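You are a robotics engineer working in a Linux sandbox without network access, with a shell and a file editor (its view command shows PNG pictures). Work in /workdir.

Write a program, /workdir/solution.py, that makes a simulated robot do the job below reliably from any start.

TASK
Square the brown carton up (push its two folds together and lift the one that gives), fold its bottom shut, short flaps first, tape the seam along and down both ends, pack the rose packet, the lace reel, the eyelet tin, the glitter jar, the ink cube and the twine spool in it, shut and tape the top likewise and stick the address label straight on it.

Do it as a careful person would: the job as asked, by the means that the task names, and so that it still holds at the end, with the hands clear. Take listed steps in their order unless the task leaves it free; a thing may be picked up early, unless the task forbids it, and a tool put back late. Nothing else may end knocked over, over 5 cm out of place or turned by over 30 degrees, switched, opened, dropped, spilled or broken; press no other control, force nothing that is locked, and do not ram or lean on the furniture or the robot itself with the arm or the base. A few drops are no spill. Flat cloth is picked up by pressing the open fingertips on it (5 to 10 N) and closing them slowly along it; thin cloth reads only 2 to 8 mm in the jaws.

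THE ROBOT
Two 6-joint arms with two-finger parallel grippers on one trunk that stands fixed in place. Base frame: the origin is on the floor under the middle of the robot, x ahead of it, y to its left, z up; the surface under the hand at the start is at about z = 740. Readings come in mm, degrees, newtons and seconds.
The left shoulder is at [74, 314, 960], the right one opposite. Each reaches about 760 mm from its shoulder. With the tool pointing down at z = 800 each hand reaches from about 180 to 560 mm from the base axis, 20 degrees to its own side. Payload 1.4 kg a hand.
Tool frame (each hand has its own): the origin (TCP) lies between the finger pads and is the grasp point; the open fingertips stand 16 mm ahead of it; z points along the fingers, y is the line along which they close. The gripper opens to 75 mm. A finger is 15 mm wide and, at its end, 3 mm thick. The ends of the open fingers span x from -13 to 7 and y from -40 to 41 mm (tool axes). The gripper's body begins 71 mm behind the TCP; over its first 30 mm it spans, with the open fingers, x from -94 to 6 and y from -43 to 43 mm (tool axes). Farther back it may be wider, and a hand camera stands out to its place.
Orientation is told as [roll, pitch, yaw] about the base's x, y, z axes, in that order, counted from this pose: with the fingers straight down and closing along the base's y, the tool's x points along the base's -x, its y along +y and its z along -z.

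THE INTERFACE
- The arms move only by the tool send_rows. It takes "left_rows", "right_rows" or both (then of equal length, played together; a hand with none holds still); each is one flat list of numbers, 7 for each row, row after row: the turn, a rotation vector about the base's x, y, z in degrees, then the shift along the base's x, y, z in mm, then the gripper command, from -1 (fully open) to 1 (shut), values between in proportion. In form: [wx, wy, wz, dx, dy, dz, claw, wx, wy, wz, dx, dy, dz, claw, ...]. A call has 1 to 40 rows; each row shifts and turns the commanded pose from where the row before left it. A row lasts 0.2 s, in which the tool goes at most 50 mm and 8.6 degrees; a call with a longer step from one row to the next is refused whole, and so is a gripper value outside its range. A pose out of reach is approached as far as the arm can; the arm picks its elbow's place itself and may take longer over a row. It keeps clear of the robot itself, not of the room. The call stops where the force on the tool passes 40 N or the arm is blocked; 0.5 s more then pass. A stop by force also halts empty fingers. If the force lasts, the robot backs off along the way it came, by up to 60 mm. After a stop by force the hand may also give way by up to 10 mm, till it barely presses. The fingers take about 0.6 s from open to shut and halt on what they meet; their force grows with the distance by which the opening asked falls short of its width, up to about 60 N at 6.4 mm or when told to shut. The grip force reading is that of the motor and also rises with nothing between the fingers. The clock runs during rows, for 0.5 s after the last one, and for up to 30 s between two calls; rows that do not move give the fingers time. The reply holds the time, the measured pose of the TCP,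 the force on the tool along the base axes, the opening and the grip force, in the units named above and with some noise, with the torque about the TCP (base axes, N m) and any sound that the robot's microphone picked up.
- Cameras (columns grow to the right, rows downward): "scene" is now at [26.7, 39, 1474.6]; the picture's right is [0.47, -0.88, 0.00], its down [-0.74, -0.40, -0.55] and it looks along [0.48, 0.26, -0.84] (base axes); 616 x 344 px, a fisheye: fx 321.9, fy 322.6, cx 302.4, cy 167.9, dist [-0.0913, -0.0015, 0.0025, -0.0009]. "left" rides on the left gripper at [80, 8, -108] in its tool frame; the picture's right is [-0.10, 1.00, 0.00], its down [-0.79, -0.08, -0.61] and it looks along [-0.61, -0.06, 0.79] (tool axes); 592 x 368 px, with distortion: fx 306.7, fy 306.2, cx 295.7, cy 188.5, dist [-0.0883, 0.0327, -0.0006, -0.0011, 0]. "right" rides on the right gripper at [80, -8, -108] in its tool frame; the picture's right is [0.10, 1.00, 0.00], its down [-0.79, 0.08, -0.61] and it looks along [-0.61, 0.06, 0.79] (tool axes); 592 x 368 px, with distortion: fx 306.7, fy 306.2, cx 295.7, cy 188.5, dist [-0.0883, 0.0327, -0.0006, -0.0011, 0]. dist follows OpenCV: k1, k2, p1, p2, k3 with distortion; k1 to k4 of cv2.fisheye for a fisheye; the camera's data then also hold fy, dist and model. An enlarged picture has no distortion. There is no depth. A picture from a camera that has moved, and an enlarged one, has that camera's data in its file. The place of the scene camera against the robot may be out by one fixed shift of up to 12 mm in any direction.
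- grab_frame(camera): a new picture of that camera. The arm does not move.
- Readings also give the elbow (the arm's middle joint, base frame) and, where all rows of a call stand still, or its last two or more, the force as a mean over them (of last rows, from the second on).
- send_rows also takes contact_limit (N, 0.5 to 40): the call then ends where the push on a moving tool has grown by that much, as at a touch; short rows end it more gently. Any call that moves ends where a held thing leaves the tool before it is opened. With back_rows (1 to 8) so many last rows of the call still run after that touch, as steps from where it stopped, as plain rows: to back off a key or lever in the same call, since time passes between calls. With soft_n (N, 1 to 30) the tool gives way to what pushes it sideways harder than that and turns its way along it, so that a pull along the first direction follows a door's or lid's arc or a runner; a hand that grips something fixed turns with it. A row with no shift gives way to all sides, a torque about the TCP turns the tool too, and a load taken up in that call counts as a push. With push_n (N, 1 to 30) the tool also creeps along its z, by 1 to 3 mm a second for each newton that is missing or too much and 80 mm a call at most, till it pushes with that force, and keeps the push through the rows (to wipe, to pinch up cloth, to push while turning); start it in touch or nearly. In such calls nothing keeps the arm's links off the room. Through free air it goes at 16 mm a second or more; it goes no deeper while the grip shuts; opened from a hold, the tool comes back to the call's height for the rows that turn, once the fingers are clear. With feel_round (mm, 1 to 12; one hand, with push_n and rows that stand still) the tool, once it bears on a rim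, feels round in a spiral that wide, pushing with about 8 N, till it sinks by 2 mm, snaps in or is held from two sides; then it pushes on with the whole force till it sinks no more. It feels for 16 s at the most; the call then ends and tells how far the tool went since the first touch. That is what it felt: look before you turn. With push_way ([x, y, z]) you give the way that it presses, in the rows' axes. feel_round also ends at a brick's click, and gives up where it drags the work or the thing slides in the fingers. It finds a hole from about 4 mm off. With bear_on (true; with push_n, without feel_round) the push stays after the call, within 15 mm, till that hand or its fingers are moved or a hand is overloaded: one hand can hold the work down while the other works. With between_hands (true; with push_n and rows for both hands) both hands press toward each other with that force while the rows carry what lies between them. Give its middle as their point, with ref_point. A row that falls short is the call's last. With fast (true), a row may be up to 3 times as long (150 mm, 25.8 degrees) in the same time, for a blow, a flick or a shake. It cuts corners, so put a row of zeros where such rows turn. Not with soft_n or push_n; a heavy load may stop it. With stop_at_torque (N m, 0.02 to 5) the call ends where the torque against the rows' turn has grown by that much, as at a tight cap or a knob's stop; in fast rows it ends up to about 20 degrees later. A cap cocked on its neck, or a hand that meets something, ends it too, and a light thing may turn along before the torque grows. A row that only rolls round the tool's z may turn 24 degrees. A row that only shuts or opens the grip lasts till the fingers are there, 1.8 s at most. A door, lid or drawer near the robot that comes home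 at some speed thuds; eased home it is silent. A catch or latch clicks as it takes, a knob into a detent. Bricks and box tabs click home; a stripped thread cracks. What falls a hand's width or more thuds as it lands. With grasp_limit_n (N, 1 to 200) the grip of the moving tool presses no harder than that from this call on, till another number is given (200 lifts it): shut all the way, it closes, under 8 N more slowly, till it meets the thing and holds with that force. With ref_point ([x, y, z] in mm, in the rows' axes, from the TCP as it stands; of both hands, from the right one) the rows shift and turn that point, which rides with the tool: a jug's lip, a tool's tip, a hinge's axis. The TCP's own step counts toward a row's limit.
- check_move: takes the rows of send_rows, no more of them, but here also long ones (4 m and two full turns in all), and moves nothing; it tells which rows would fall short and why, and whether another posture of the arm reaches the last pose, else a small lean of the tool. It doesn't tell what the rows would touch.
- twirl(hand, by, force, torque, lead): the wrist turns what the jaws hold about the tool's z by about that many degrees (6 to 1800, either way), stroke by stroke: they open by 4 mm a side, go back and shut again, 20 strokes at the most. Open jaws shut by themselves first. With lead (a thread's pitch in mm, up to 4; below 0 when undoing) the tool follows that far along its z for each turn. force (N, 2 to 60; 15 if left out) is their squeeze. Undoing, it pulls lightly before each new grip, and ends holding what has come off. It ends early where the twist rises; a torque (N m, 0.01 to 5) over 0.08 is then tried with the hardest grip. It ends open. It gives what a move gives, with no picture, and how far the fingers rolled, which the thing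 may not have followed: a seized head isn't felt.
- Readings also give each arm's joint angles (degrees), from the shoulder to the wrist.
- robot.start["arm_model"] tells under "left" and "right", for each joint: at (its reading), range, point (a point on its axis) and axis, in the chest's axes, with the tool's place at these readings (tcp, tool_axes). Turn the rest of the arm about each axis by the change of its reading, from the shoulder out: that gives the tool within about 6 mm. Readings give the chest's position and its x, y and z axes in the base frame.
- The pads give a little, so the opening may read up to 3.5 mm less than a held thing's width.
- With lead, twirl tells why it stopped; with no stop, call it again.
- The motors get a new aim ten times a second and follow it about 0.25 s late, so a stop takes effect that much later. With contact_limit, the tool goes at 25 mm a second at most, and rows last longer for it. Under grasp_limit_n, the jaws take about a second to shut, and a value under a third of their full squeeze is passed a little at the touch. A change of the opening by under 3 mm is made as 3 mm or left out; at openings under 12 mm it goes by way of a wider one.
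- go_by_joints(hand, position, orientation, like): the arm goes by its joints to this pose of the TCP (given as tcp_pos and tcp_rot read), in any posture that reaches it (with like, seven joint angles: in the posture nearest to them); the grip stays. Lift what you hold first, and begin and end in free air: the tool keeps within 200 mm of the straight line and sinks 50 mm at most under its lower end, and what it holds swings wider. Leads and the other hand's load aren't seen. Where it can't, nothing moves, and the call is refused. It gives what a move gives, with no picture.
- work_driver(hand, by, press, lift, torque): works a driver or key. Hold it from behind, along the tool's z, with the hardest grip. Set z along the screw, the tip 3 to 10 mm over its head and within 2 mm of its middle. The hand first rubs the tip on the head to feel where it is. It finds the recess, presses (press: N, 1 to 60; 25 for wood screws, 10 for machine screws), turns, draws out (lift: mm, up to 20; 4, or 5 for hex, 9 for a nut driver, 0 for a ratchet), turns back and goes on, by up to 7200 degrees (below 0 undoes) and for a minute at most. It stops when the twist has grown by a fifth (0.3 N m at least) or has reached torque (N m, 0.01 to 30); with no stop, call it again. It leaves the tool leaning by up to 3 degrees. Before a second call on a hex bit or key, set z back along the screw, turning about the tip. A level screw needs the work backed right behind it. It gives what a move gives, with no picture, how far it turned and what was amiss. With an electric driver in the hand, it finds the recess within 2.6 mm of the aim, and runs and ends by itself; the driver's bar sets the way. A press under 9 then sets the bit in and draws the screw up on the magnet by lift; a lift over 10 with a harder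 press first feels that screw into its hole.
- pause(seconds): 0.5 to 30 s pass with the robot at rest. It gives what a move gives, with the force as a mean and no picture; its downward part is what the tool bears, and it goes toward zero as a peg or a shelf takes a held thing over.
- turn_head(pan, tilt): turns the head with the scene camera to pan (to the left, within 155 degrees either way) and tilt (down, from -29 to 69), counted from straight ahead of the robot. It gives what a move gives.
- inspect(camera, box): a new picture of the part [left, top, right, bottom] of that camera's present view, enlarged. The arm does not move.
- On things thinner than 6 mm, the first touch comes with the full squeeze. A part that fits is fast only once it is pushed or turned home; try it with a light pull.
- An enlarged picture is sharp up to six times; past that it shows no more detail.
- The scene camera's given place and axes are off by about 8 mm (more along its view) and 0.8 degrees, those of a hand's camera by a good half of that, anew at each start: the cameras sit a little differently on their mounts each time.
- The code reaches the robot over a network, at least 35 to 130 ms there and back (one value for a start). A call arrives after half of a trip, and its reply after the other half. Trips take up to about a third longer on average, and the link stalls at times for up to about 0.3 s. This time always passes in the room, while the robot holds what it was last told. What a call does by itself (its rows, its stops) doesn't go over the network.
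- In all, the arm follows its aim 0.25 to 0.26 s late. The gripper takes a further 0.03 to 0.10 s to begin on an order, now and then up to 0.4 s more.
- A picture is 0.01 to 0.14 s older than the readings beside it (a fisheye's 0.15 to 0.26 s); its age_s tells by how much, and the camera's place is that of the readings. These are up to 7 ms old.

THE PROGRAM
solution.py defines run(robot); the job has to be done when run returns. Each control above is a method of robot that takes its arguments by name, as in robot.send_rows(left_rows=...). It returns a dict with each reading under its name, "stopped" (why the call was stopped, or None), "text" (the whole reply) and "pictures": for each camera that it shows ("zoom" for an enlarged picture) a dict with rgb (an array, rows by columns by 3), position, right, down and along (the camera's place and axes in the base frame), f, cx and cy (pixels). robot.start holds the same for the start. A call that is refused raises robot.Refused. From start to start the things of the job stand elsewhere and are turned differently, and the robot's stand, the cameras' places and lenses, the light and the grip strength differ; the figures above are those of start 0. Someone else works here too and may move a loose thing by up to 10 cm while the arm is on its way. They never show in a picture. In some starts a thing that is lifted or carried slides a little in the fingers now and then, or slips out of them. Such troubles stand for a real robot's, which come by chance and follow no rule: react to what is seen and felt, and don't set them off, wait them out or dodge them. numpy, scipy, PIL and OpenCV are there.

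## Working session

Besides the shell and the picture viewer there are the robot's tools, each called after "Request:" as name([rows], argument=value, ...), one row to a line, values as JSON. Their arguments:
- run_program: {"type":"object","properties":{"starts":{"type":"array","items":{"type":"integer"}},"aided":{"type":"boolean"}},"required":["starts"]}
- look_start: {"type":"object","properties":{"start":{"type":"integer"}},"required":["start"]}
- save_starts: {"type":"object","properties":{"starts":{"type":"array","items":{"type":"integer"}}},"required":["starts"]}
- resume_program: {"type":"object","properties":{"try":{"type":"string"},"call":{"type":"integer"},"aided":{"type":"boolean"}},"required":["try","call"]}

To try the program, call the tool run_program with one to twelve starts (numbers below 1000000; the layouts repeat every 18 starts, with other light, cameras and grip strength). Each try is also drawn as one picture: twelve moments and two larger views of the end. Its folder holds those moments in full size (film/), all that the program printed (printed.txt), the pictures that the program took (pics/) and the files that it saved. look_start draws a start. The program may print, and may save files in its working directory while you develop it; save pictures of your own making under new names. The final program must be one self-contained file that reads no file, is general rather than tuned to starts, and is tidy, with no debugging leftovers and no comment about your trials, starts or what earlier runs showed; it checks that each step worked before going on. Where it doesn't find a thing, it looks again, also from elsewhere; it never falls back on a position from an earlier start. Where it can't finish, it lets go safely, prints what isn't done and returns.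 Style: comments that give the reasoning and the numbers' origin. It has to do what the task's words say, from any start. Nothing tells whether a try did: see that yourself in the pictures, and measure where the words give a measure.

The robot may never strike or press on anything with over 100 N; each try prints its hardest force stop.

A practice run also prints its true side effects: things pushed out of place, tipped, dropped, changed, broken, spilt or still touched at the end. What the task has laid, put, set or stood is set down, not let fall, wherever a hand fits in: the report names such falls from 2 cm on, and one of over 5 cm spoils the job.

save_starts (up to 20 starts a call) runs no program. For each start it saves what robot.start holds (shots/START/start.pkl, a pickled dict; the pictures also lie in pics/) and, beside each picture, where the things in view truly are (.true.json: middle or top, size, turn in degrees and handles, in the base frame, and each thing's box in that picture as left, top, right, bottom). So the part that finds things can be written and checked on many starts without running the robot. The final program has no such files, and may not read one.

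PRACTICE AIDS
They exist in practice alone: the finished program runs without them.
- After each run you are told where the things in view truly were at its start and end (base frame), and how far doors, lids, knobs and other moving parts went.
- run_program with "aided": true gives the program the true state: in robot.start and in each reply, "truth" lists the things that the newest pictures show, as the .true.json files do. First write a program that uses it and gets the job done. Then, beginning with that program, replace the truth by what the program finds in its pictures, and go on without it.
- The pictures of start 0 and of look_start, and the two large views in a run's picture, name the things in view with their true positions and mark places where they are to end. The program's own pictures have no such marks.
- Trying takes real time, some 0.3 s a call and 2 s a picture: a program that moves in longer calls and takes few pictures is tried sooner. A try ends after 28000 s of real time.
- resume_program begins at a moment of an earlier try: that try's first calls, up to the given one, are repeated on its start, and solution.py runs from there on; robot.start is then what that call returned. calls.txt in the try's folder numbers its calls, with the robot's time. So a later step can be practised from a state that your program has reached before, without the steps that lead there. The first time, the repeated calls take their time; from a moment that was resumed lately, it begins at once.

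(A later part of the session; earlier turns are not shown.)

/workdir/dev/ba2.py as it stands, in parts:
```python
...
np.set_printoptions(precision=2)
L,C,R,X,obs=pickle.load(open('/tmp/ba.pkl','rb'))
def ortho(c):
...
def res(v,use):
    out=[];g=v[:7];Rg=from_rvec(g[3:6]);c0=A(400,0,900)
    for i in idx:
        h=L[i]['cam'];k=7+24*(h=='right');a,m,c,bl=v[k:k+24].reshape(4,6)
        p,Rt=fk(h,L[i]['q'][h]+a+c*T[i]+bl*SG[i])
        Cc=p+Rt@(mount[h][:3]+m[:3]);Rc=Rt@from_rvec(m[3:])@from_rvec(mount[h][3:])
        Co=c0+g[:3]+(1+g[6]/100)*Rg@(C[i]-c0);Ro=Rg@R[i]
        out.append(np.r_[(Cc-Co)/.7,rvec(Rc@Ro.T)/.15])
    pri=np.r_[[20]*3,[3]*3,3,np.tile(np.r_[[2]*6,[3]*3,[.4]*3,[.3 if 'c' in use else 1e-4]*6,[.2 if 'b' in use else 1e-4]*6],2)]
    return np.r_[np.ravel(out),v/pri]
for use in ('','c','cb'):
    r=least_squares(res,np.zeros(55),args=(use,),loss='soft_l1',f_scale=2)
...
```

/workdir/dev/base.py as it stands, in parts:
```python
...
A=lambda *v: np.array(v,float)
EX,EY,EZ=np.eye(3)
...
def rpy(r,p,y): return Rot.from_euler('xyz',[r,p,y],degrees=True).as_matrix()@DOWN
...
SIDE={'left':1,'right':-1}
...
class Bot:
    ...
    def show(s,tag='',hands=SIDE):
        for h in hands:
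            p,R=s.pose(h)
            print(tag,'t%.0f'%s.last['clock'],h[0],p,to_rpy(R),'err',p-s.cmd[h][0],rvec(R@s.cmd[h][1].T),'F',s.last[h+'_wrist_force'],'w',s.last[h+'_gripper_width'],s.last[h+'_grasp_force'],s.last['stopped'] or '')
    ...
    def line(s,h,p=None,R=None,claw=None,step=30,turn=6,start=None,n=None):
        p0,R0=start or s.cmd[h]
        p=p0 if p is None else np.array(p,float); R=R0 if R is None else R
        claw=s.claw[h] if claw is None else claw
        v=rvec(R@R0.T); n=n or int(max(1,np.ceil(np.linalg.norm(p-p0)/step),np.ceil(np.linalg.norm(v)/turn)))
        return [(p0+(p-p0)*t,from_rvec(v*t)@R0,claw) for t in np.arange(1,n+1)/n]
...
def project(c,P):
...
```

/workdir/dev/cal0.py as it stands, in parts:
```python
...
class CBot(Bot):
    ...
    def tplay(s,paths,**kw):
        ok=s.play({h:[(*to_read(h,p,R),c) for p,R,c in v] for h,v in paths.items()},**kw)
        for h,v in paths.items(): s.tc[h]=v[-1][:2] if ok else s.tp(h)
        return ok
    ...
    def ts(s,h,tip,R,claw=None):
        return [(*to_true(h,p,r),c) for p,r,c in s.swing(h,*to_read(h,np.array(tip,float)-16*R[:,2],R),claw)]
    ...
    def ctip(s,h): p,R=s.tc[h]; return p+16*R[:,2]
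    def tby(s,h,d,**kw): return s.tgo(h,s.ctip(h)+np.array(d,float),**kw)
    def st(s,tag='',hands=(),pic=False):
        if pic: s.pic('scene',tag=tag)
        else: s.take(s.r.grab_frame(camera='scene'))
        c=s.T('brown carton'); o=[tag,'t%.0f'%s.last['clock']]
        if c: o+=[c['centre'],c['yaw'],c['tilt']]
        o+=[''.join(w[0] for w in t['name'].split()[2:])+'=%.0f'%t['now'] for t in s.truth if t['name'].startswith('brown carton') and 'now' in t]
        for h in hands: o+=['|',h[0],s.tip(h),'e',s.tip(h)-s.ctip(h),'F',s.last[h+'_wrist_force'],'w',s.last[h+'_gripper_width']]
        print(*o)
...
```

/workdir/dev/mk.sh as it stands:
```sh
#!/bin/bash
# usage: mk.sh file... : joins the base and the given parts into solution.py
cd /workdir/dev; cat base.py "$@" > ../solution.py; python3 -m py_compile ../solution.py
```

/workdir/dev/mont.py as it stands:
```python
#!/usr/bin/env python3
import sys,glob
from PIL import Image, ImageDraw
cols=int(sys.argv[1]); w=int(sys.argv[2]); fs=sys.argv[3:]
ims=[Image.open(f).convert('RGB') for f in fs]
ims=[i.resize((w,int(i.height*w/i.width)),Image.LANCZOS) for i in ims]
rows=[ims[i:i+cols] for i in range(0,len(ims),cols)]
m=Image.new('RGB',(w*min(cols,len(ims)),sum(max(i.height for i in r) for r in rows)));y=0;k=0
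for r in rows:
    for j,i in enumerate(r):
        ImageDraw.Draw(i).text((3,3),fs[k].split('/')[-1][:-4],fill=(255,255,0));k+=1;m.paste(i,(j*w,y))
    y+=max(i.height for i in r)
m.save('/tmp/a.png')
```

Request:
run_program(starts=[0], aided=true)

```text
start 0: the program ran to its end; ended at 68 s after 57 calls; force stops 0; side effects: order roses is still touched; picture: runs/005_start0/film.png
truly, at the start (base frame, mm): brown carton middle [405.0, 35.0, 742.0], turned -90.0 degrees; rose packet middle [387.0, 220.0, 757.0], turned 75.0 degrees; brown carton inside top [360.0, 35.0, 828.0], turned -90.0 degrees; lace reel middle [267.0, 219.0, 753.0], turned 16.0 degrees; eyelet tin middle [332.0, 386.0, 753.0], turned 11.0 degrees; glitter jar middle [620.0, 325.0, 759.0], turned 45.0 degrees; ink cube middle [603.0, 218.0, 752.0], turned 109.0 degrees; twine spool middle [607.0, 117.0, 759.0], turned -140.0 degrees; address label middle [640.0, -180.0, 815.0], turned -90.0 degrees; brown carton back bottom flap middle [311.0, -135.0, 752.0], turned to 0.0 degrees (shut 90.0, open 0.0); brown carton front bottom flap middle [311.0, 35.0, 742.0], turned to 0.0 degrees (shut 90.0, open 0.0); brown carton left bottom flap middle [315.0, 70.0, 749.0], turned to 0.0 degrees (shut 90.0, open 0.0); brown carton back wall middle [405.0, -135.0, 752.0], turned to 178.0 degrees (shut 90.0, open 0.0); brown carton left wall middle [405.0, 70.0, 749.0], turned to 2.0 degrees (shut 90.0, open 0.0); brown carton back top flap middle [499.0, -135.0, 752.0], turned to 0.0 degrees (shut 90.0, open 0.0); second stapler arm middle [417.0, 485.0, 781.0], turned to -0.0 degrees (shut 0.0, open 9.0)
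truly, at the end (base frame, mm): brown carton middle [405.0, 38.0, 742.0], turned -90.0 degrees; rose packet middle [387.0, 225.0, 757.0], turned 75.0 degrees; brown carton inside top [360.0, 38.0, 828.0], turned -90.0 degrees; lace reel middle [267.0, 219.0, 753.0], turned 16.0 degrees; eyelet tin middle [332.0, 386.0, 753.0], turned 11.0 degrees; glitter jar middle [620.0, 325.0, 759.0], turned 45.0 degrees; ink cube middle [603.0, 218.0, 752.0], turned 109.0 degrees; twine spool middle [607.0, 117.0, 759.0], turned -140.0 degrees; address label middle [640.0, -180.0, 815.0], turned -90.0 degrees; brown carton left wall middle [405.0, 73.0, 749.0], turned to 2.0 degrees (shut 90.0, open 0.0); brown carton left bottom flap middle [315.0, 73.0, 749.0], turned to 0.0 degrees (shut 90.0, open 0.0); brown carton left top flap middle [495.0, 73.0, 749.0], turned to 0.0 degrees (shut 90.0, open 0.0); brown carton front bottom flap middle [311.0, 38.0, 742.0], turned to -0.0 degrees (shut 90.0, open 0.0); brown carton front top flap middle [499.0, 38.0, 742.0], turned to 0.0 degrees (shut 90.0, open 0.0); brown carton right wall middle [405.0, -167.0, 745.0], turned to 2.0 degrees (shut 90.0, open 0.0); brown carton back wall middle [405.0, -132.0, 752.0], turned to 178.0 degrees (shut 90.0, open 0.0)
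truly, parts that move: brown carton back bottom flap turns from 90 (shut) to 0 (open) degrees: 0 at the start, 0 to 0 on the way, 0 at the end; brown carton front bottom flap turns from 90 (shut) to 0 (open) degrees: 0 at the start, 0 to 0 on the way, -0 at the end; brown carton left bottom flap turns from 90 (shut) to 0 (open) degrees: 0 at the start, 0 to 0 on the way, 0 at the end; brown carton back wall turns from 90 (shut) to 0 (open) degrees: 178 at the start, 178 to 178 on the way, 178 at the end; brown carton left wall turns from 90 (shut) to 0 (open) degrees: 2 at the start, 2 to 2 on the way, 2 at the end; brown carton back top flap turns from 90 (shut) to 0 (open) degrees: 0 at the start, 0 to 0 on the way, 0 at the end; second stapler arm turns from 0 (shut) to 9 (open) degrees: -0 at the start, -0 to -0 on the way, -0 at the end; brown carton left top flap turns from 90 (shut) to 0 (open) degrees: 0 at the start, 0 to 0 on the way, 0 at the end
F [0.6, 0.6, 5.1] w 0.0
b2 t44 [405.0, 36.0, 746.0] -90.0 2 lw=2 bw=178 lbf=0 ltf=0 btf=0 bbf=0 | l [403.1 151.2 748.4] e [-1.9 -5.8  6.4] F [-0.5, 0.1, 3.2] w 0.0 | r [ 404.5 -252.4  745.7] e [-0.5  1.6  3.7] F [3.0, -3.4, -0.4] w 0.0
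b3 t46 [405.0, 38.0, 746.0] -90.0 2 lw=2 bw=178 lbf=0 ltf=0 btf=0 bbf=0 fbf=0 | l [403.1 151.2 748.3] e [-1.9 -5.8  6.3] F [-0.8, 0.3, 3.5] w 0.0 | r [ 404.1 -246.8  745.5] e [-0.9  0.2  3.5] F [3.2, -3.9, 1.3] w 0.0
b4 t47 [405.0, 38.0, 746.0] -90.0 2 lw=2 bw=178 lbf=0 ltf=0 btf=0 bbf=0 fbf=0 | l [403.1 151.4 748.3] e [-1.9 -5.6  6.3] F [-0.3, -0.7, 5.0] w 0.0 | r [ 403.8 -241.1  745.2] e [-1.2 -1.1  3.2] F [2.7, -5.9, 5.2] w 0.0
c10 t48 [405.0, 38.0, 742.0] -90.0 0 lw=2 bw=178 lbf=0 ltf=0 btf=0 bbf=0 fbf=-0 | l [403.1 151.7 748.1] e [-1.9 -5.3  6.1] F [0.6, 0.0, 3.9] w 0.0 | r [ 404.8 -236.5  770.6] e [-0.2  1.2 -0.3] F [0.2, -0.3, -1.3] w 0.0
c25 t50 [405.0, 38.0, 742.0] -90.0 0 lw=2 bw=178 lbf=0 ltf=0 btf=0 bbf=0 fbf=-0 | l [403.2 151.8 748. ] e [-1.8 -5.2  6. ] F [0.4, -0.1, 3.5] w 0.0 | r [ 404.9 -225.9  808.3] e [-0.1 -0.4 -1.2] F [0.7, -0.9, -1.3] w 0.0
c45 t52 [405.0, 38.0, 742.0] -90.0 0 lw=2 lbf=0 ltf=0 bw=178 fbf=-0 btf=0 ftf=0 | l [403.2 151.8 747.9] e [-1.8 -5.2  5.9] F [-1.8, -0.6, 4.1] w 0.0 | r [ 405.4 -195.6  850.8] e [ 0.4 -1.  -2.8] F [-1.0, 0.5, -1.2] w 0.0
c70 t54 [405.0, 38.0, 742.0] -90.0 0 lw=2 lbf=0 ltf=0 bw=178 fbf=-0 ftf=0 btf=0 | l [403.3 151.8 747.8] e [-1.7 -5.2  5.8] F [0.6, -0.3, 4.2] w 0.0 | r [ 405.5 -137.9  889.4] e [ 0.5  0.1 -0.2] F [4.6, -0.3, -0.9] w 0.0
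c90 t56 [405.0, 38.0, 742.0] -90.0 0 lw=2 lbf=0 ltf=0 fbf=-0 ftf=0 bw=178 btf=0 | l [403.3 151.9 747.8] e [-1.7 -5.1  5.8] F [0.0, -0.5, 4.5] w 0.0 | r [403.8 -85.4 897.5] e [-1.2 -0.4 -1.5] F [1.8, -0.2, -0.4] w 0.0
c100 t57 [405.0, 38.0, 742.0] -90.0 0 lw=2 lbf=0 ltf=0 fbf=-0 ftf=0 bw=178 btf=0 | l [403.3 152.  747.7] e [-1.7 -5.   5.7] F [0.0, -0.2, 3.8] w 0.0 | r [405.3 -58.7 897.5] e [ 0.3 -0.6  0.8] F [-3.5, -0.9, 0.0] w 0.0
d t60 [405.0, 38.0, 742.0] -90.0 0 lw=2 lbf=0 ltf=0 bw=178 fbf=-0 ftf=0 btf=0 | l [403.3 152.1 747.6] e [-1.7 -4.9  5.6] F [0.4, -1.1, 4.3] w 0.0 | r [ 406.6 -119.5  895.3] e [ 1.6 -1.4 -1.4] F [-4.6, 0.8, -0.1] w 0.0
e t62 [405.0, 38.0, 742.0] -90.0 0 lw=2 lbf=0 ltf=0 fbf=-0 ftf=0 bw=178 btf=0 | l [403.3 152.1 747.6] e [-1.7 -4.9  5.6] F [-0.7, 0.0, 4.3] w 0.0 | r [ 405.6 -180.   897.6] e [ 0.6 -1.9  0.9] F [-4.9, 1.2, -1.0] w 0.0
f t62 [405.0, 38.0, 742.0] -90.0 0 lw=2 lbf=0 ltf=0 fbf=-0 ftf=0 bw=178 btf=0
```

```bash
cd /workdir/runs/005_start0; head -14 printed.txt | cut -c1-260; ../../dev/mont.py 4 480 g0.png g1.png g2.png g3.png a.png b4.png c10.png
```

```text
a t32 [405.0, 35.0, 742.0] -90.0 0 lw=2 lbf=0 ltf=0 bw=178 fbf=0 ftf=0 | l [404.1 154.8 755.4] e [-0.9 -8.2  7.4] F [0.3, 0.2, 8.1] w 0.0 | r [ 404.5 -272.   754.5] e [-0.5  3.   6.5] F [-4.2, 2.0, 11.9] w 0.0
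z t33 l [404.7 167.1 772.9] [-32.6   1.1   2. ] err [-1.  -8.7  8.8] [-2.8  0.3  0.6] F [0.9, 0.2, 8.1] w 0.0 43.4 
z t34 l [404.7 166.7 771.2] [-33.1   1.3   2. ] err [-1.  -9.1 10.1] [-3.3  0.5  0.6] F [-1.3, 0.3, 10.5] w 0.0 42.7 
z t34 l [404.4 165.6 769.7] [-33.6   1.6   2. ] err [ -1.3 -10.2  11.6] [-3.8  0.8  0.7] F [-1.9, -0.3, 10.7] w 0.0 42.8 
z t35 l [404.6 163.7 767.6] [-34.3   2.3   2.1] err [ -1.1 -12.1  12.5] [-4.6  1.4  0.8] F [-3.1, -0.9, 11.4] w 0.0 43.3 
z t37 r [ 409.5 -277.5  769.7] [47.2 -1.2  0.2] err [0.2 3.8 9.3] [ 1.5  0.5 -0.4] F [-1.8, -0.6, 13.4] w 0.0 46.1 
z t38 r [ 409.4 -277.6  769.4] [47.3 -1.1  0.1] err [ 0.1  3.7 12. ] [ 1.6  0.5 -0.5] F [0.4, -1.2, 16.9] w 0.0 46.7 
z t39 r [ 409.5 -276.5  769.5] [48.  -1.1 -0.3] err [ 0.2  4.8 15.1] [ 2.3  0.5 -0.9] F [2.8, -1.6, 19.2] w 0.0 46.4 
z t39 r [ 409.8 -276.   769.7] [48.4 -0.7 -0.7] err [ 0.5  5.3 18.3] [ 2.7  0.9 -1.3] F [0.4, -2.4, 24.9] w 0.0 45.8 
b0 t42 [405.0, 35.0, 742.0] -90.0 0 lw=2 lbf=0 ltf=0 bw=178 fbf=0 btf=0 | l [402.9 151.  748.8] e [-2.1 -6.   6.8] F [-0.3, -0.7, 4.6] w 0.0 | r [ 405.7 -263.4  754.4] e [ 0.7  4.6 12.4] F [-1.6, -3.8, 14.6] w 0.0
b1 t43 [405.0, 35.0, 743.0] -90.0 1 lw=2 bw=178 lbf=0 ltf=0 btf=0 fbf=0 | l [402.9 151.1 748.7] e [-2.1 -5.9  6.7] F [-0.7, 0.4, 3.4] w 0.0 | r [ 404.8 -257.5  748.6] e [-0.2  3.5  6.6] F [0.6, 0.6, 5.1] w 0.0
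b2 t44 [405.0, 36.0, 746.0] -90.0 2 lw=2 bw=178 lbf=0 ltf=0 btf=0 bbf=0 | l [403.1 151.2 748.4] e [-1.9 -5.8  6.4] F [-0.5, 0.1, 3.2] w 0.0 | r [ 404.5 -252.4  745.7] e [-0.5  1.6  3.7] F [3.0, -3.4, -0.4] w 0.0
b3 t46 [405.0, 38.0, 746.0] -90.0 2 lw=2 bw=178 lbf=0 ltf=0 btf=0 bbf=0 fbf=0 | l [403.1 151.2 748.3] e [-1.9 -5.8  6.3] F [-0.8, 0.3, 3.5] w 0.0 | r [ 404.1 -246.8  745.5] e [-0.9  0.2  3.5] F [3.2, -3.9, 1.3] w 0.0
b4 t47 [405.0, 38.0, 746.0] -90.0 2 lw=2 bw=178 lbf=0 ltf=0 btf=0 bbf=0 fbf=0 | l [403.1 151.4 748.3] e [-1.9 -5.6  6.3] F [-0.3, -0.7, 5.0] w 0.0 | r [ 403.8 -241.1  745.2] e [-1.2 -1.1  3.2] F [2.7, -5.9, 5.2] w 0.0
```

View /tmp/a.png

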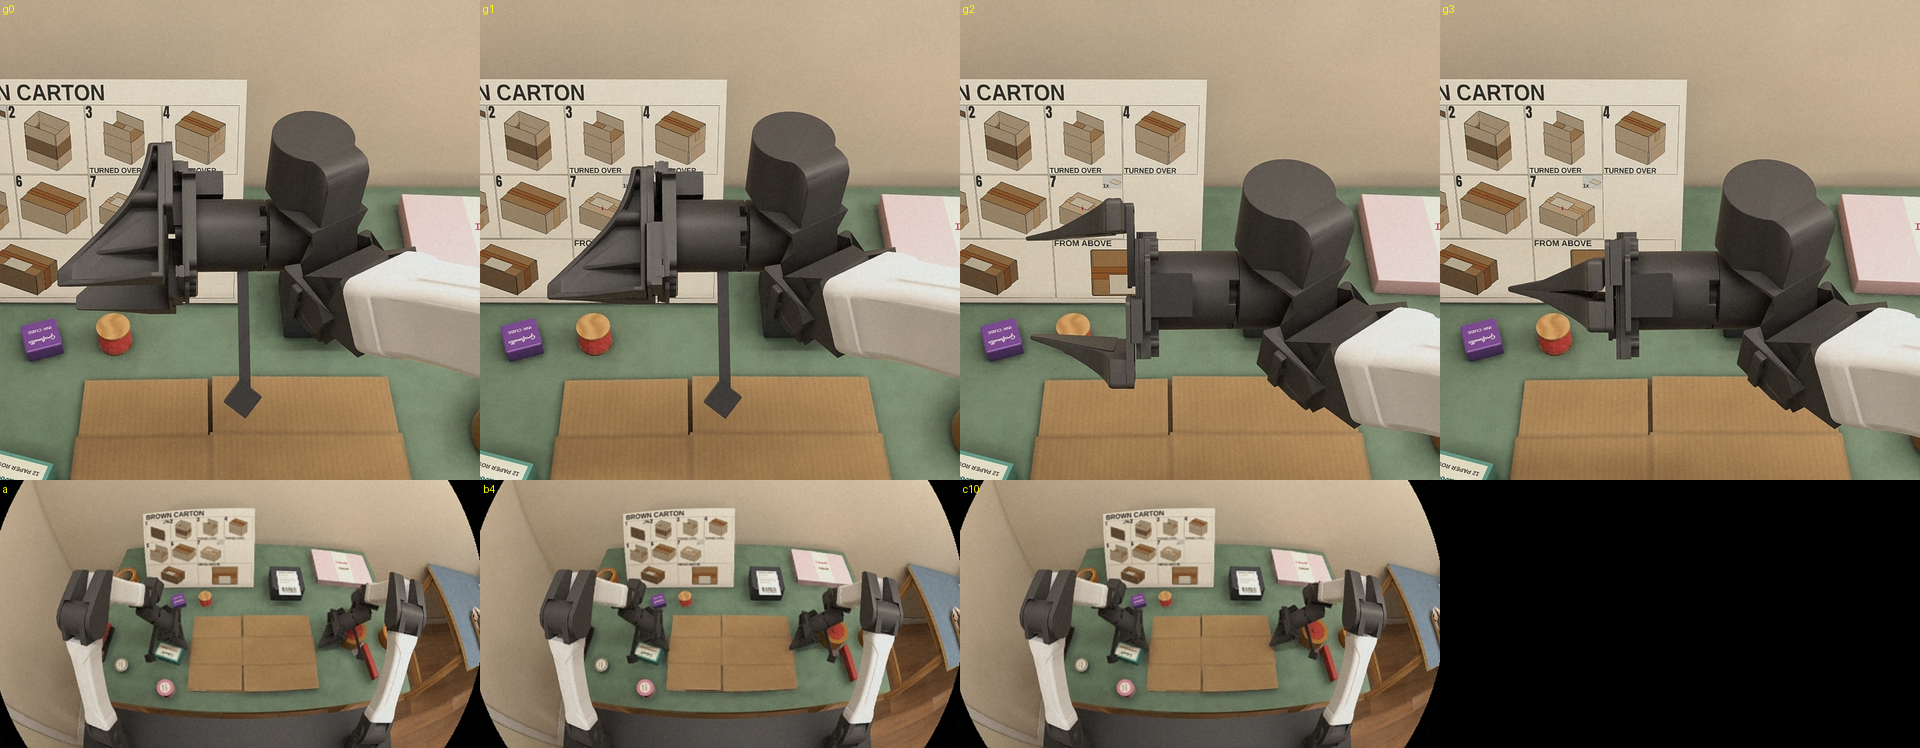

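```bash
cd /workdir/dev && cat > e3.py <<'EOF'
def run(robot):
    b=CBot(robot)
    RR=rpy(25,0,0);RL=rpy(10,0,0)
    b.tplay({'right':b.ts('right',A(405,-270,850),RR,1),'left':b.ts('left',A(405,163,850),RL,1)})
    b.tplay({'right':b.tl('right',A(405,-270,750),step=15),'left':b.tl('left',A(405,163,750),step=15)})
    b.st('a',SIDE,True)
    for k in range(4):
        b.tplay({h:b.tl(h,b.ctip(h)-3*EZ) for h in SIDE}); b.show('z')
    b.tplay({h:b.tl(h,b.ctip(h)+3*EZ) for h in SIDE})
    b.tby('left',[0,-8,0])
    for k in range(4):
        b.tby('right',[0,8,0],step=4); b.st(f'b{k}',SIDE,k==3)
    for th,sh,tl in ((6,0,0),(12,10,0),(25,25,-10),(45,45,-20),(70,60,-30),(90,70,-30),(100,70,-40)):
        t=np.radians(th)
        b.tplay({'right':b.tl('right',A(405,-85-sh-153*np.cos(t),741+153*np.sin(t)),rpy(min(45,25+th/2),0,0),n=6),'left':b.tl('left',A(405,156-sh,743),rpy(tl,0,0),n=6)}); b.st(f'c{th}',SIDE,True)
    b.tby('right',[0,-40,0],step=8); b.st('d',SIDE,True)
    b.tby('right',[0,-60,0],step=8); b.st('e',SIDE,True)
    robot.pause(seconds=5); b.st('f')
    print('-'*3000)
EOF
./mk.sh cal0.py e3.py; head -3 ../runs/005_start0/calls.txt
```

```text
1 4.4 s send_rows
2 5.8 s turn_head
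3 6.0 s grab_frame
```

Request:
resume_program(try="005_start0", call=2, aided=true)

```text
start 0: the program ran to its end; ended at 46 s after 37 calls; force stops 0; side effects: order box left is still touched; picture: runs/006_start0/film.png
truly, at the start (base frame, mm): brown carton middle [405.0, 35.0, 742.0], turned -90.0 degrees; rose packet middle [387.0, 220.0, 757.0], turned 75.0 degrees; brown carton inside top [360.0, 35.0, 828.0], turned -90.0 degrees; lace reel middle [267.0, 219.0, 753.0], turned 16.0 degrees; eyelet tin middle [332.0, 386.0, 753.0], turned 11.0 degrees; glitter jar middle [620.0, 325.0, 759.0], turned 45.0 degrees; ink cube middle [603.0, 218.0, 752.0], turned 109.0 degrees; twine spool middle [607.0, 117.0, 759.0], turned -140.0 degrees; address label middle [640.0, -180.0, 815.0], turned -90.0 degrees; brown carton back bottom flap middle [311.0, -135.0, 752.0], turned to 0.0 degrees (shut 90.0, open 0.0); brown carton front bottom flap middle [311.0, 35.0, 742.0], turned to 0.0 degrees (shut 90.0, open 0.0); brown carton left bottom flap middle [315.0, 70.0, 749.0], turned to 0.0 degrees (shut 90.0, open 0.0); brown carton back wall middle [405.0, -135.0, 752.0], turned to 178.0 degrees (shut 90.0, open 0.0); brown carton left wall middle [405.0, 70.0, 749.0], turned to 2.0 degrees (shut 90.0, open 0.0); brown carton back top flap middle [499.0, -135.0, 752.0], turned to 0.0 degrees (shut 90.0, open 0.0); second stapler arm middle [417.0, 485.0, 781.0], turned to -0.0 degrees (shut 0.0, open 9.0)
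truly, at the end (base frame, mm): brown carton middle [404.0, 59.0, 742.0], turned -90.0 degrees; rose packet middle [386.0, 228.0, 757.0], turned 78.0 degrees; brown carton inside top [360.0, 59.0, 828.0], turned -90.0 degrees; lace reel middle [267.0, 219.0, 753.0], turned 16.0 degrees; eyelet tin middle [332.0, 386.0, 753.0], turned 11.0 degrees; glitter jar middle [620.0, 325.0, 759.0], turned 45.0 degrees; ink cube middle [603.0, 218.0, 752.0], turned 109.0 degrees; twine spool middle [607.0, 117.0, 759.0], turned -140.0 degrees; address label middle [640.0, -180.0, 815.0], turned -90.0 degrees; brown carton left wall middle [404.0, 94.0, 749.0], turned to 2.0 degrees (shut 90.0, open 0.0); brown carton left top flap middle [494.0, 94.0, 749.0], turned to 0.0 degrees (shut 90.0, open 0.0); brown carton left bottom flap middle [314.0, 94.0, 749.0], turned to 0.0 degrees (shut 90.0, open 0.0); brown carton front top flap middle [498.0, 59.0, 742.0], turned to 0.0 degrees (shut 90.0, open 0.0); brown carton front bottom flap middle [311.0, 59.0, 742.0], turned to 0.0 degrees (shut 90.0, open 0.0); brown carton right wall middle [405.0, -147.0, 745.0], turned to 2.0 degrees (shut 90.0, open 0.0); brown carton back wall middle [405.0, -111.0, 752.0], turned to 178.0 degrees (shut 90.0, open 0.0)
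truly, parts that move: brown carton back bottom flap turns from 90 (shut) to 0 (open) degrees: 0 at the start, 0 to 0 on the way, 0 at the end; brown carton front bottom flap turns from 90 (shut) to 0 (open) degrees: 0 at the start, 0 to 0 on the way, 0 at the end; brown carton left bottom flap turns from 90 (shut) to 0 (open) degrees: 0 at the start, 0 to 0 on the way, 0 at the end; brown carton back wall turns from 90 (shut) to 0 (open) degrees: 178 at the start, 178 to 178 on the way, 178 at the end; brown carton left wall turns from 90 (shut) to 0 (open) degrees: 2 at the start, 2 to 2 on the way, 2 at the end; brown carton back top flap turns from 90 (shut) to 0 (open) degrees: 0 at the start, 0 to 0 on the way, 0 at the end; second stapler arm turns from 0 (shut) to 9 (open) degrees: -0 at the start, -0 to -0 on the way, -0 at the end; brown carton left top flap turns from 90 (shut) to 0 (open) degrees: 0 at the start, 0 to 0 on the way, 0 at the end
------------------------------------------------------------------------------------------------------------------------------------------------------------------------------------------------------------------------------------------------------------------------------------------------------------------------------------------------------------------------------------------------------------------------------------------------------------------------------------------------------------------------------------------------------------------------------------------------------------------------------------------------------------------------------------------------------------------------------------------------------------------------------------------------------------------------------------------------------------------------------------------------------------------------------------------------------------------------------------------------------------------------------------------------------------------------------------------------------------------------------------------------------------------------------------------------------------------------------------------------------------------------------------------------------------------------------------------------------------------------------------------------------------------------------------------------------------------------------------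---------------------------------------------------------------------------------------------------------------------------------------------------------------------------------------------------------------------------------------------------------------------------------------------------------------------------------------------------------------------------------------------------------------------------------------------------------------------------------------------------------------------------------------------------------------------------------------------------------------------------------------------------------------------------------------------------------------------------------------------------------------------------------------------------------------------------------------------------------------------------------------------------------------------------------------------------------------------------------------------------------------------------------------------------------------------------------------------------------------
```

```bash
cd /workdir/runs/006_start0; grep -v '^---' printed.txt | sed 's/[lrfb][bt]f=-\?0 //g' | cut -c1-220; ../../dev/mont.py 3 600 a.png b3.png c12.png
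```

```text
a t12 [405.0, 35.0, 742.0] -90.0 0 lw=2 bw=178 | l [407.6 162.5 752.3] e [ 2.6 -0.5  2.3] F [1.8, -0.9, -0.3] w 0.0 | r [ 406.8 -268.5  748.7] e [ 1.8  1.5 -1.3] F [-3.7, 1.0, 0.7] w 0.0
z t13 l [408.3 165.1 772.6] [10.3 -0.4  1.6] err [ 2.2 -0.7  3.3] [-0.1 -0.4  0.1] F [1.2, -0.3, 0.4] w 0.0 46.8 
z t13 r [ 411.6 -269.1  763.7] [25.8 -2.   0.9] err [ 1.9  1.9 -1.6] [-0.1 -0.4 -0. ] F [-0.4, 0.9, 0.9] w 0.0 46.0 
z t14 l [408.3 164.9 769.4] [10.3 -0.4  1.5] err [ 2.2 -0.8  3.1] [-0.1 -0.4  0. ] F [0.2, 0.2, 0.6] w 0.0 46.2 
z t14 r [ 411.6 -268.4  761. ] [25.8 -2.   1. ] err [ 1.9  2.6 -1.3] [-0.1 -0.4  0.1] F [-0.4, -0.4, 1.8] w 0.0 46.3 
z t15 l [407.9 165.  765.2] [10.3 -0.4  1.5] err [ 1.8 -0.7  1.9] [-0.1 -0.4  0. ] F [-1.3, 0.5, 1.3] w 0.0 46.3 
z t15 r [ 411.4 -268.7  758.4] [25.8 -2.   0.9] err [ 1.8  2.3 -0.9] [-0.1 -0.5 -0. ] F [-0.4, 0.8, 1.1] w 0.0 46.6 
z t16 l [407.9 165.1 762.8] [10.4 -0.3  1.5] err [ 1.8 -0.6  2.5] [-0.  -0.3  0. ] F [-2.0, 0.4, 0.3] w 0.0 46.1 
z t16 r [ 411.6 -269.7  755.5] [25.8 -2.   0.8] err [ 2.   1.3 -0.8] [-0.1 -0.5 -0.1] F [-0.4, -0.8, 2.1] w 0.0 46.3 
b0 t18 [405.0, 35.0, 742.0] -90.0 0 lw=2 bw=178 | l [407.5 154.6 743. ] e [ 2.5 -0.4  2. ] F [-2.5, 1.8, 0.4] w 0.0 | r [ 406.6 -260.6  738.4] e [ 1.6  1.4 -2.6] F [1.1, -0.6, -0.6] w 0.0
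b1 t20 [405.0, 42.0, 742.0] -90.0 0 lw=2 bw=178 | l [407.6 154.6 743. ] e [ 2.6 -0.4  2. ] F [-1.3, 0.3, -0.3] w 0.0 | r [ 405.6 -253.6  738.8] e [ 0.6  0.4 -2.2] F [-2.3, -1.1, 0.2] w 0.0
b2 t21 [404.0, 51.0, 742.0] -90.0 0 lw=2 bw=178 | l [407.6 154.6 743. ] e [ 2.6 -0.4  2. ] F [-2.0, 1.3, 1.2] w 0.0 | r [ 404.9 -244.8  737.8] e [-0.1  1.2 -3.2] F [2.0, -0.9, -1.3] w 0.0
b3 t22 [404.0, 58.0, 742.0] -90.0 0 lw=2 bw=178 | l [407.6 154.6 743. ] e [ 2.6 -0.4  2. ] F [-1.3, 1.8, 0.5] w 0.0 | r [ 404.8 -237.7  738.1] e [-0.2  0.3 -2.9] F [-0.4, -0.9, 0.4] w 0.0
c6 t24 [404.0, 61.0, 742.0] -90.0 0 lw=2 bw=178 | l [406.5 156.3 744.3] e [1.5 0.3 1.3] F [1.1, -0.8, -1.4] w 0.0 | r [ 406.6 -235.1  754.2] e [ 1.6  2.1 -2.8] F [-4.4, 1.1, 0.9] w 0.0
c12 t26 [404.0, 61.0, 742.0] -90.0 0 lw=2 bw=178 | l [408.3 146.6 745.6] e [3.3 0.6 2.6] F [-2.1, 1.0, 0.7] w 0.0 | r [ 406.5 -244.6  769.3] e [ 1.5  0.  -3.5] F [0.3, 0.9, -1.0] w 0.0
c25 t28 [404.0, 61.0, 742.0] -90.0 0 lw=2 bw=178 | l [406.9 131.  744. ] e [ 1.9 -0.   1. ] F [1.5, -0.6, 0.5] w 0.0 | r [ 406.6 -246.9  800.8] e [ 1.6  1.8 -4.9] F [-3.1, 0.8, 0.3] w 0.0
c45 t30 [404.0, 61.0, 742.0] -90.0 0 lw=2 bw=178 | l [407.1 111.5 744.1] e [2.1 0.5 1.1] F [0.3, -1.1, 1.3] w 0.0 | r [ 406.2 -236.   846.9] e [ 1.2  2.2 -2.3] F [1.7, 0.3, -2.1] w 0.0
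c70 t32 [404.0, 61.0, 742.0] -90.0 0 lw=2 bw=178 | l [406.8  96.2 744.8] e [1.8 0.2 1.8] F [2.8, -0.5, 1.3] w 0.0 | r [ 405.1 -196.1  880.3] e [ 0.1  1.2 -4.4] F [3.7, -1.3, 0.2] w 0.0
c90 t34 [404.0, 59.0, 742.0] -90.0 0 lw=2 bw=178 | l [405.8  86.  744.7] e [0.8 0.  1.7] F [-3.4, 1.0, 1.9] w 0.0 | r [ 406.1 -153.6  889.3] e [ 1.1  1.4 -4.7] F [0.9, -1.4, 0.3] w 0.0
c100 t36 [404.0, 59.0, 742.0] -90.0 0 lw=2 bw=178 | l [407.2  85.9 745.2] e [ 2.2 -0.1  2.2] F [-0.9, -0.9, 0.8] w 0.0 | r [ 405.7 -126.6  888.8] e [ 0.7  1.8 -2.8] F [1.4, -0.1, 0.1] w 0.0
d t38 [404.0, 59.0, 742.0] -90.0 0 lw=2 bw=178 | l [407.1  85.9 745.2] e [ 2.1 -0.1  2.2] F [-0.2, 0.2, 2.5] w 0.0 | r [ 406.3 -166.8  888.4] e [ 1.3  1.6 -3.2] F [-3.8, 1.0, 0.0] w 0.0
e t40 [404.0, 59.0, 742.0] -90.0 0 lw=2 bw=178 | l [407.1  85.9 745.2] e [ 2.1 -0.1  2.2] F [-0.2, 0.7, 2.2] w 0.0 | r [ 407.3 -226.6  888.6] e [ 2.3  1.8 -3.1] F [-3.3, 0.5, 0.7] w 0.0
f t40 [404.0, 59.0, 742.0] -90.0 0 lw=2 bw=178 btf=0
```

View /tmp/a.png

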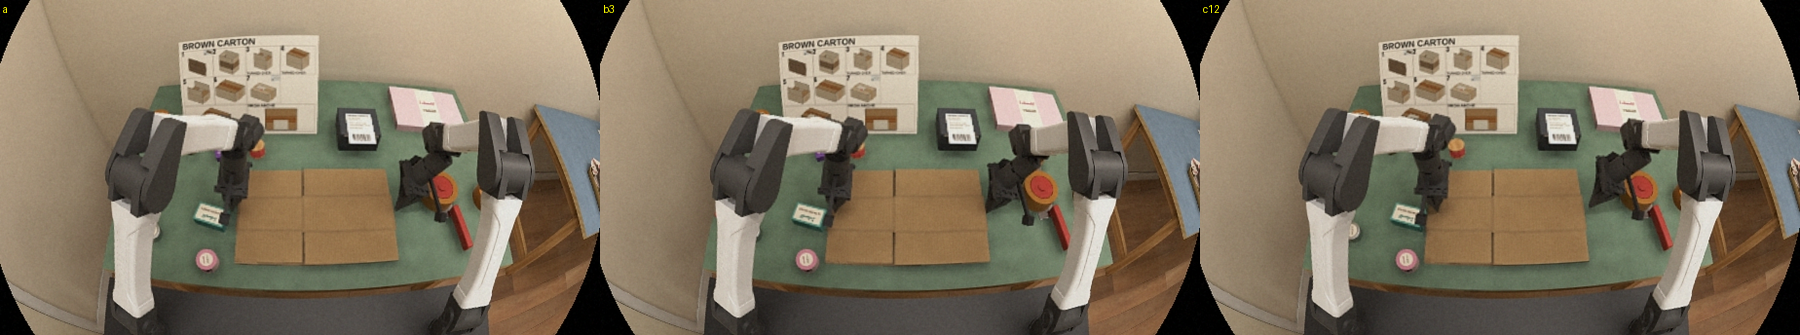

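```bash
cd /workdir/dev
python3 - <<'EOF'
from base import *
L,C,R,X,obs=pickle.load(open('/tmp/ba.pkl','rb'))
def rect(c,x0,x1,y0,y1,z,k):
    xs=np.arange(x1,x0,-1/k);ys=np.arange(y1,y0,-1/k)
    P=np.stack(np.broadcast_arrays(xs[:,None],ys[None],z),-1)
    uv=project(c,P).astype(np.float32)
    return cv2.remap(c['rgb'],uv[...,0],uv[...,1],cv2.INTER_CUBIC)
cs=[dict(l['pic'],position=C[i],right=R[i][:,0],down=R[i][:,1],along=R[i][:,2]) for i,l in enumerate(L)]
o=np.zeros((960,1440,3),np.uint8)
for i in range(6):
    r=rect(cs[i],245,565,-290,190,752,3); m=r.sum(2)>0;m=cv2.erode(m.astype(np.uint8),np.ones((9,9)))>0; o[m]=r[m]
for x in range(250,565,50): cv2.putText(o,str(x),(0,int((565-x)*3)),0,.4,(255,255,0));cv2.line(o,(30,int((565-x)*3)),(50,int((565-x)*3)),(255,255,0))
for y in range(-250,190,50): cv2.putText(o,str(y),(int((190-y)*3),12),0,.4,(255,255,0));cv2.line(o,(int((190-y)*3),15),(int((190-y)*3),35),(255,255,0))
cv2.imwrite('/tmp/a.png',o[...,::-1])
EOF
```

```text
(no output)
```

View /tmp/a.png

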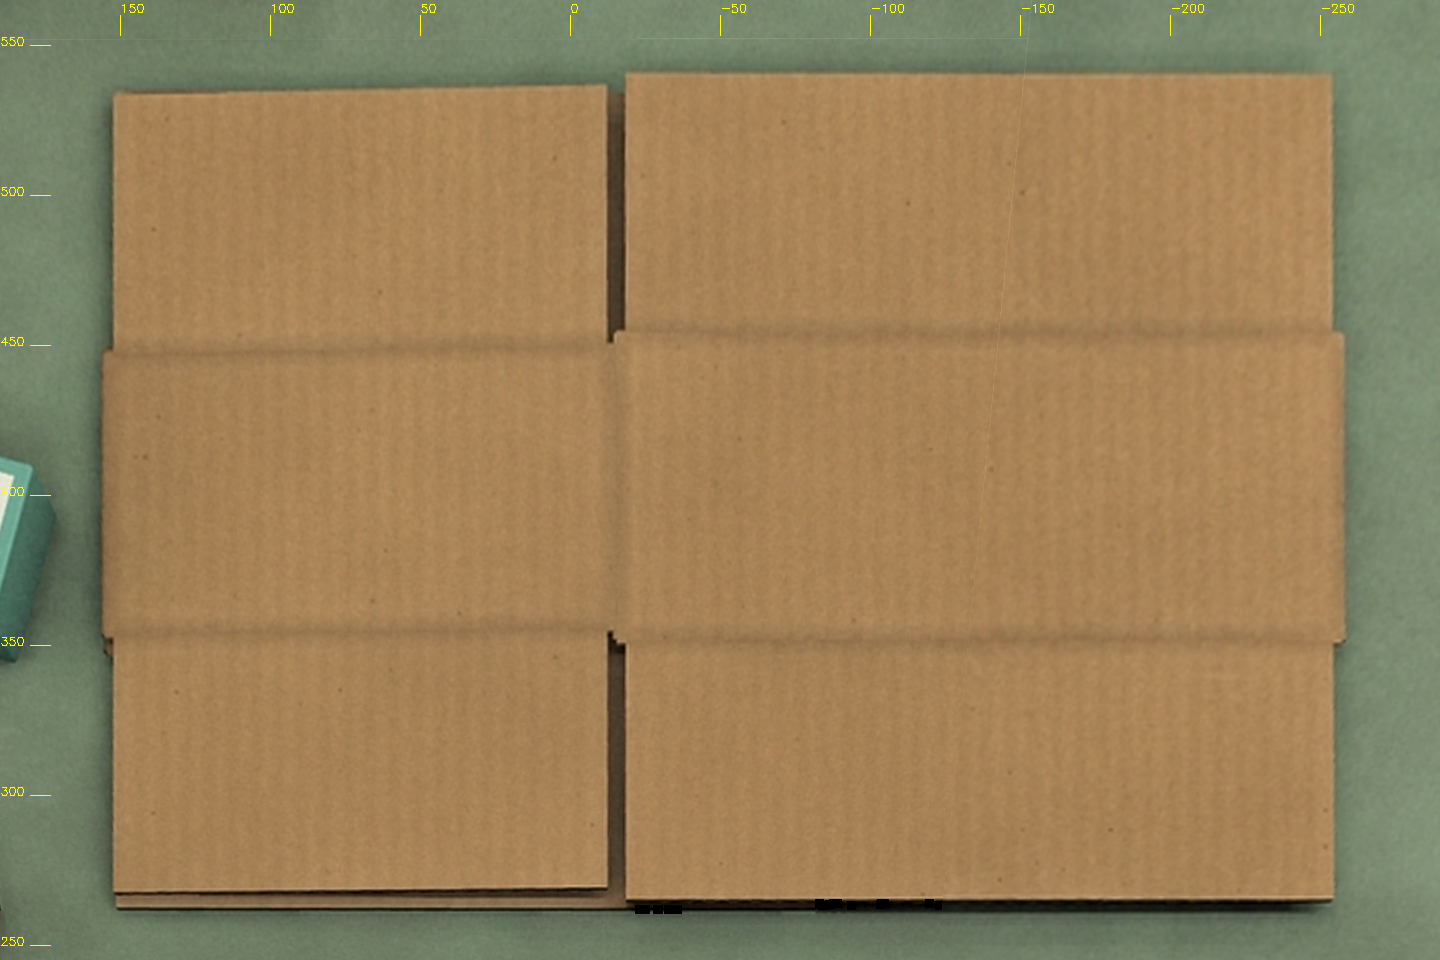

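```bash
cd /workdir/dev && sed -e 's/pri=np.r_\[\[20\]\*3,\[3\]\*3,3,/pri=np.r_[[.5]*3,[.1]*3,.1,/' -e 's/Co=c0+g\[:3\]/Co=c0+A(1.5,1,2)+g[:3]/' -e "s/for use in ('','c','cb')/for use in ('c',)/" -e "s/\[.3 if 'c' in use else 1e-4\]\*6/[.1,.3,.3,.5,.5,.1]/" ba2.py > ba3.py && python3 ba3.py
```

```text
left [  80.64    7.51 -108.19  -28.47  -31.4    91.66] [0.3  0.36 0.24 0.06 0.06 0.06]
right [  79.79   -8.29 -108.32  -30.58  -27.66   81.01] [0.24 0.26 0.28 0.06 0.05 0.03]
c rms [0.78 0.97 0.74 0.12 0.09 0.12] 
 g [-0.42 -2.2  -1.03 -0.16  0.19 -0.49 -0.44]
[[ 0.31 -0.23 -0.86 -0.7  -0.15 -0.89]
 [-1.25 -0.81 -2.49 -0.52  0.21  0.06]
 [-0.    0.05  0.14  0.42  0.28 -0.  ]
 [ 0.   -0.   -0.   -0.   -0.    0.  ]
 [-0.31  0.3  -2.27  1.7   0.93  0.32]
 [-3.04  2.35  2.97  0.33 -0.12 -0.06]
 [ 0.    0.02  0.27  0.31  0.75 -0.01]
 [-0.   -0.    0.   -0.   -0.   -0.  ]]
```

```bash
cd /workdir/dev && python3 - <<'EOF'
from base import *
np.set_printoptions(precision=2)
for s in range(18):
    d=pickle.load(open(f'../shots/{s}/start.pkl','rb'));o=[]
    for cam in ('scene','left','right'):
        c=d['pictures'][cam];im=c['rgb'].astype(float)+4
        a=np.log(im[...,0]/im[...,1]);b=np.log(im[...,1]/im[...,2]);v=im[...,1]
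        g=(a<-0.02)&(b>0.1)&(v>50)
        if g.sum()<500: o.append('none');continue
        ta,tb,tv=np.median(a[g]),np.median(b[g]),np.median(v[g])
        k=(abs(a-ta-.45)<.13)&(abs(b-tb-.2)<.15)&(v>.8*tv)
        o.append('%5.2f %4.2f %3.0f | %4.2f %4.2f %4.2f'%(ta,tb,tv,np.median(a[k])-ta,np.median(b[k])-tb,np.median(v[k])/tv) if k.sum()>300 else '%5.2f %4.2f %3.0f'%(ta,tb,tv))
    print('%2d'%s,'  ||  '.join(o))
EOF
```

```text
 0 -0.12 0.22 121 | 0.37 0.18 1.00  ||  -0.13 0.21 144 | 0.36 0.18 1.06  ||  -0.05 0.27 110 | 0.37 0.19 0.99
 1 -0.11 0.24 108 | 0.45 0.23 1.00  ||  -0.10 0.27 108 | 0.39 0.18 1.06  ||  -0.05 0.29 120 | 0.39 0.18 0.96
 2 -0.10 0.25 126 | 0.37 0.17 1.02  ||  -0.16 0.27 130 | 0.36 0.17 1.15  ||  -0.11 0.25 146 | 0.36 0.17 1.05
 3 -0.15 0.21 106 | 0.41 0.17 0.97  ||  -0.03 0.28 135 | 0.39 0.18 1.00  ||  -0.08 0.24 119 | 0.40 0.18 1.00
 4 -0.05 0.28 116 | 0.40 0.15 1.03  ||  -0.10 0.25 122 | 0.38 0.17 1.07  ||  -0.08 0.24 108 | 0.39 0.18 1.03
 5 -0.13 0.24 102 | 0.41 0.16 1.01  ||  -0.11 0.25 105 | 0.39 0.17 1.11  ||  -0.10 0.27 108 | 0.39 0.18 1.08
 6 -0.12 0.23 108 | 0.40 0.17 1.06  ||  -0.10 0.24 119 | 0.38 0.17 1.08  ||  -0.12 0.23 125 | 0.38 0.18 1.11
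 7 -0.12 0.23 112 | 0.40 0.18 0.96  ||  -0.13 0.24 101 | 0.40 0.18 1.02  ||  -0.11 0.24 132 | 0.39 0.18 0.89
 8 -0.14 0.19 102 | 0.41 0.16 0.98  ||  -0.13 0.18  90 | 0.39 0.18 1.11  ||  -0.15 0.17 113 | 0.40 0.18 1.03
 9 -0.13 0.26  80 | 0.41 0.18 1.07  ||  -0.11 0.29  96 | 0.40 0.17 1.03  ||  -0.10 0.30  87 | 0.40 0.17 1.06
10 -0.15 0.25  98 | 0.40 0.17 1.07  ||  -0.14 0.25 105 | 0.39 0.17 1.06  ||  -0.09 0.28 100 | 0.39 0.18 1.13
11 -0.14 0.23 132 | 0.38 0.18 1.04  ||  -0.13 0.24 129 | 0.37 0.17 1.07  ||  -0.12 0.23 167 | 0.36 0.18 1.00
12 -0.12 0.18 126 | 0.39 0.17 0.98  ||  -0.15 0.17 135 | 0.37 0.17 1.16  ||  -0.11 0.18 137 | 0.37 0.18 1.08
13 -0.11 0.24 104 | 0.40 0.18 1.00  ||  -0.09 0.27  98 | 0.40 0.18 1.00  ||  -0.10 0.24 111 | 0.40 0.18 0.99
14 -0.08 0.24 140 | 0.37 0.17 0.99  ||  -0.10 0.21 161 | 0.35 0.18 1.01  ||  -0.12 0.20 162 | 0.36 0.18 1.02
15 -0.11 0.26 109 | 0.39 0.18 1.00  ||  -0.10 0.25 123 | 0.38 0.17 1.04  ||  -0.15 0.19 137 | 0.39 0.18 1.01
16 -0.10 0.25 118 | 0.40 0.16 0.93  ||  -0.16 0.22 121 | 0.39 0.17 1.06  ||  -0.13 0.24 123 | 0.39 0.18 0.99
17 -0.12 0.23 119 | 0.41 0.16 1.04  ||  -0.10 0.24 122 | 0.38 0.17 1.07  ||  -0.10 0.24 102 | 0.40 0.18 1.04
```

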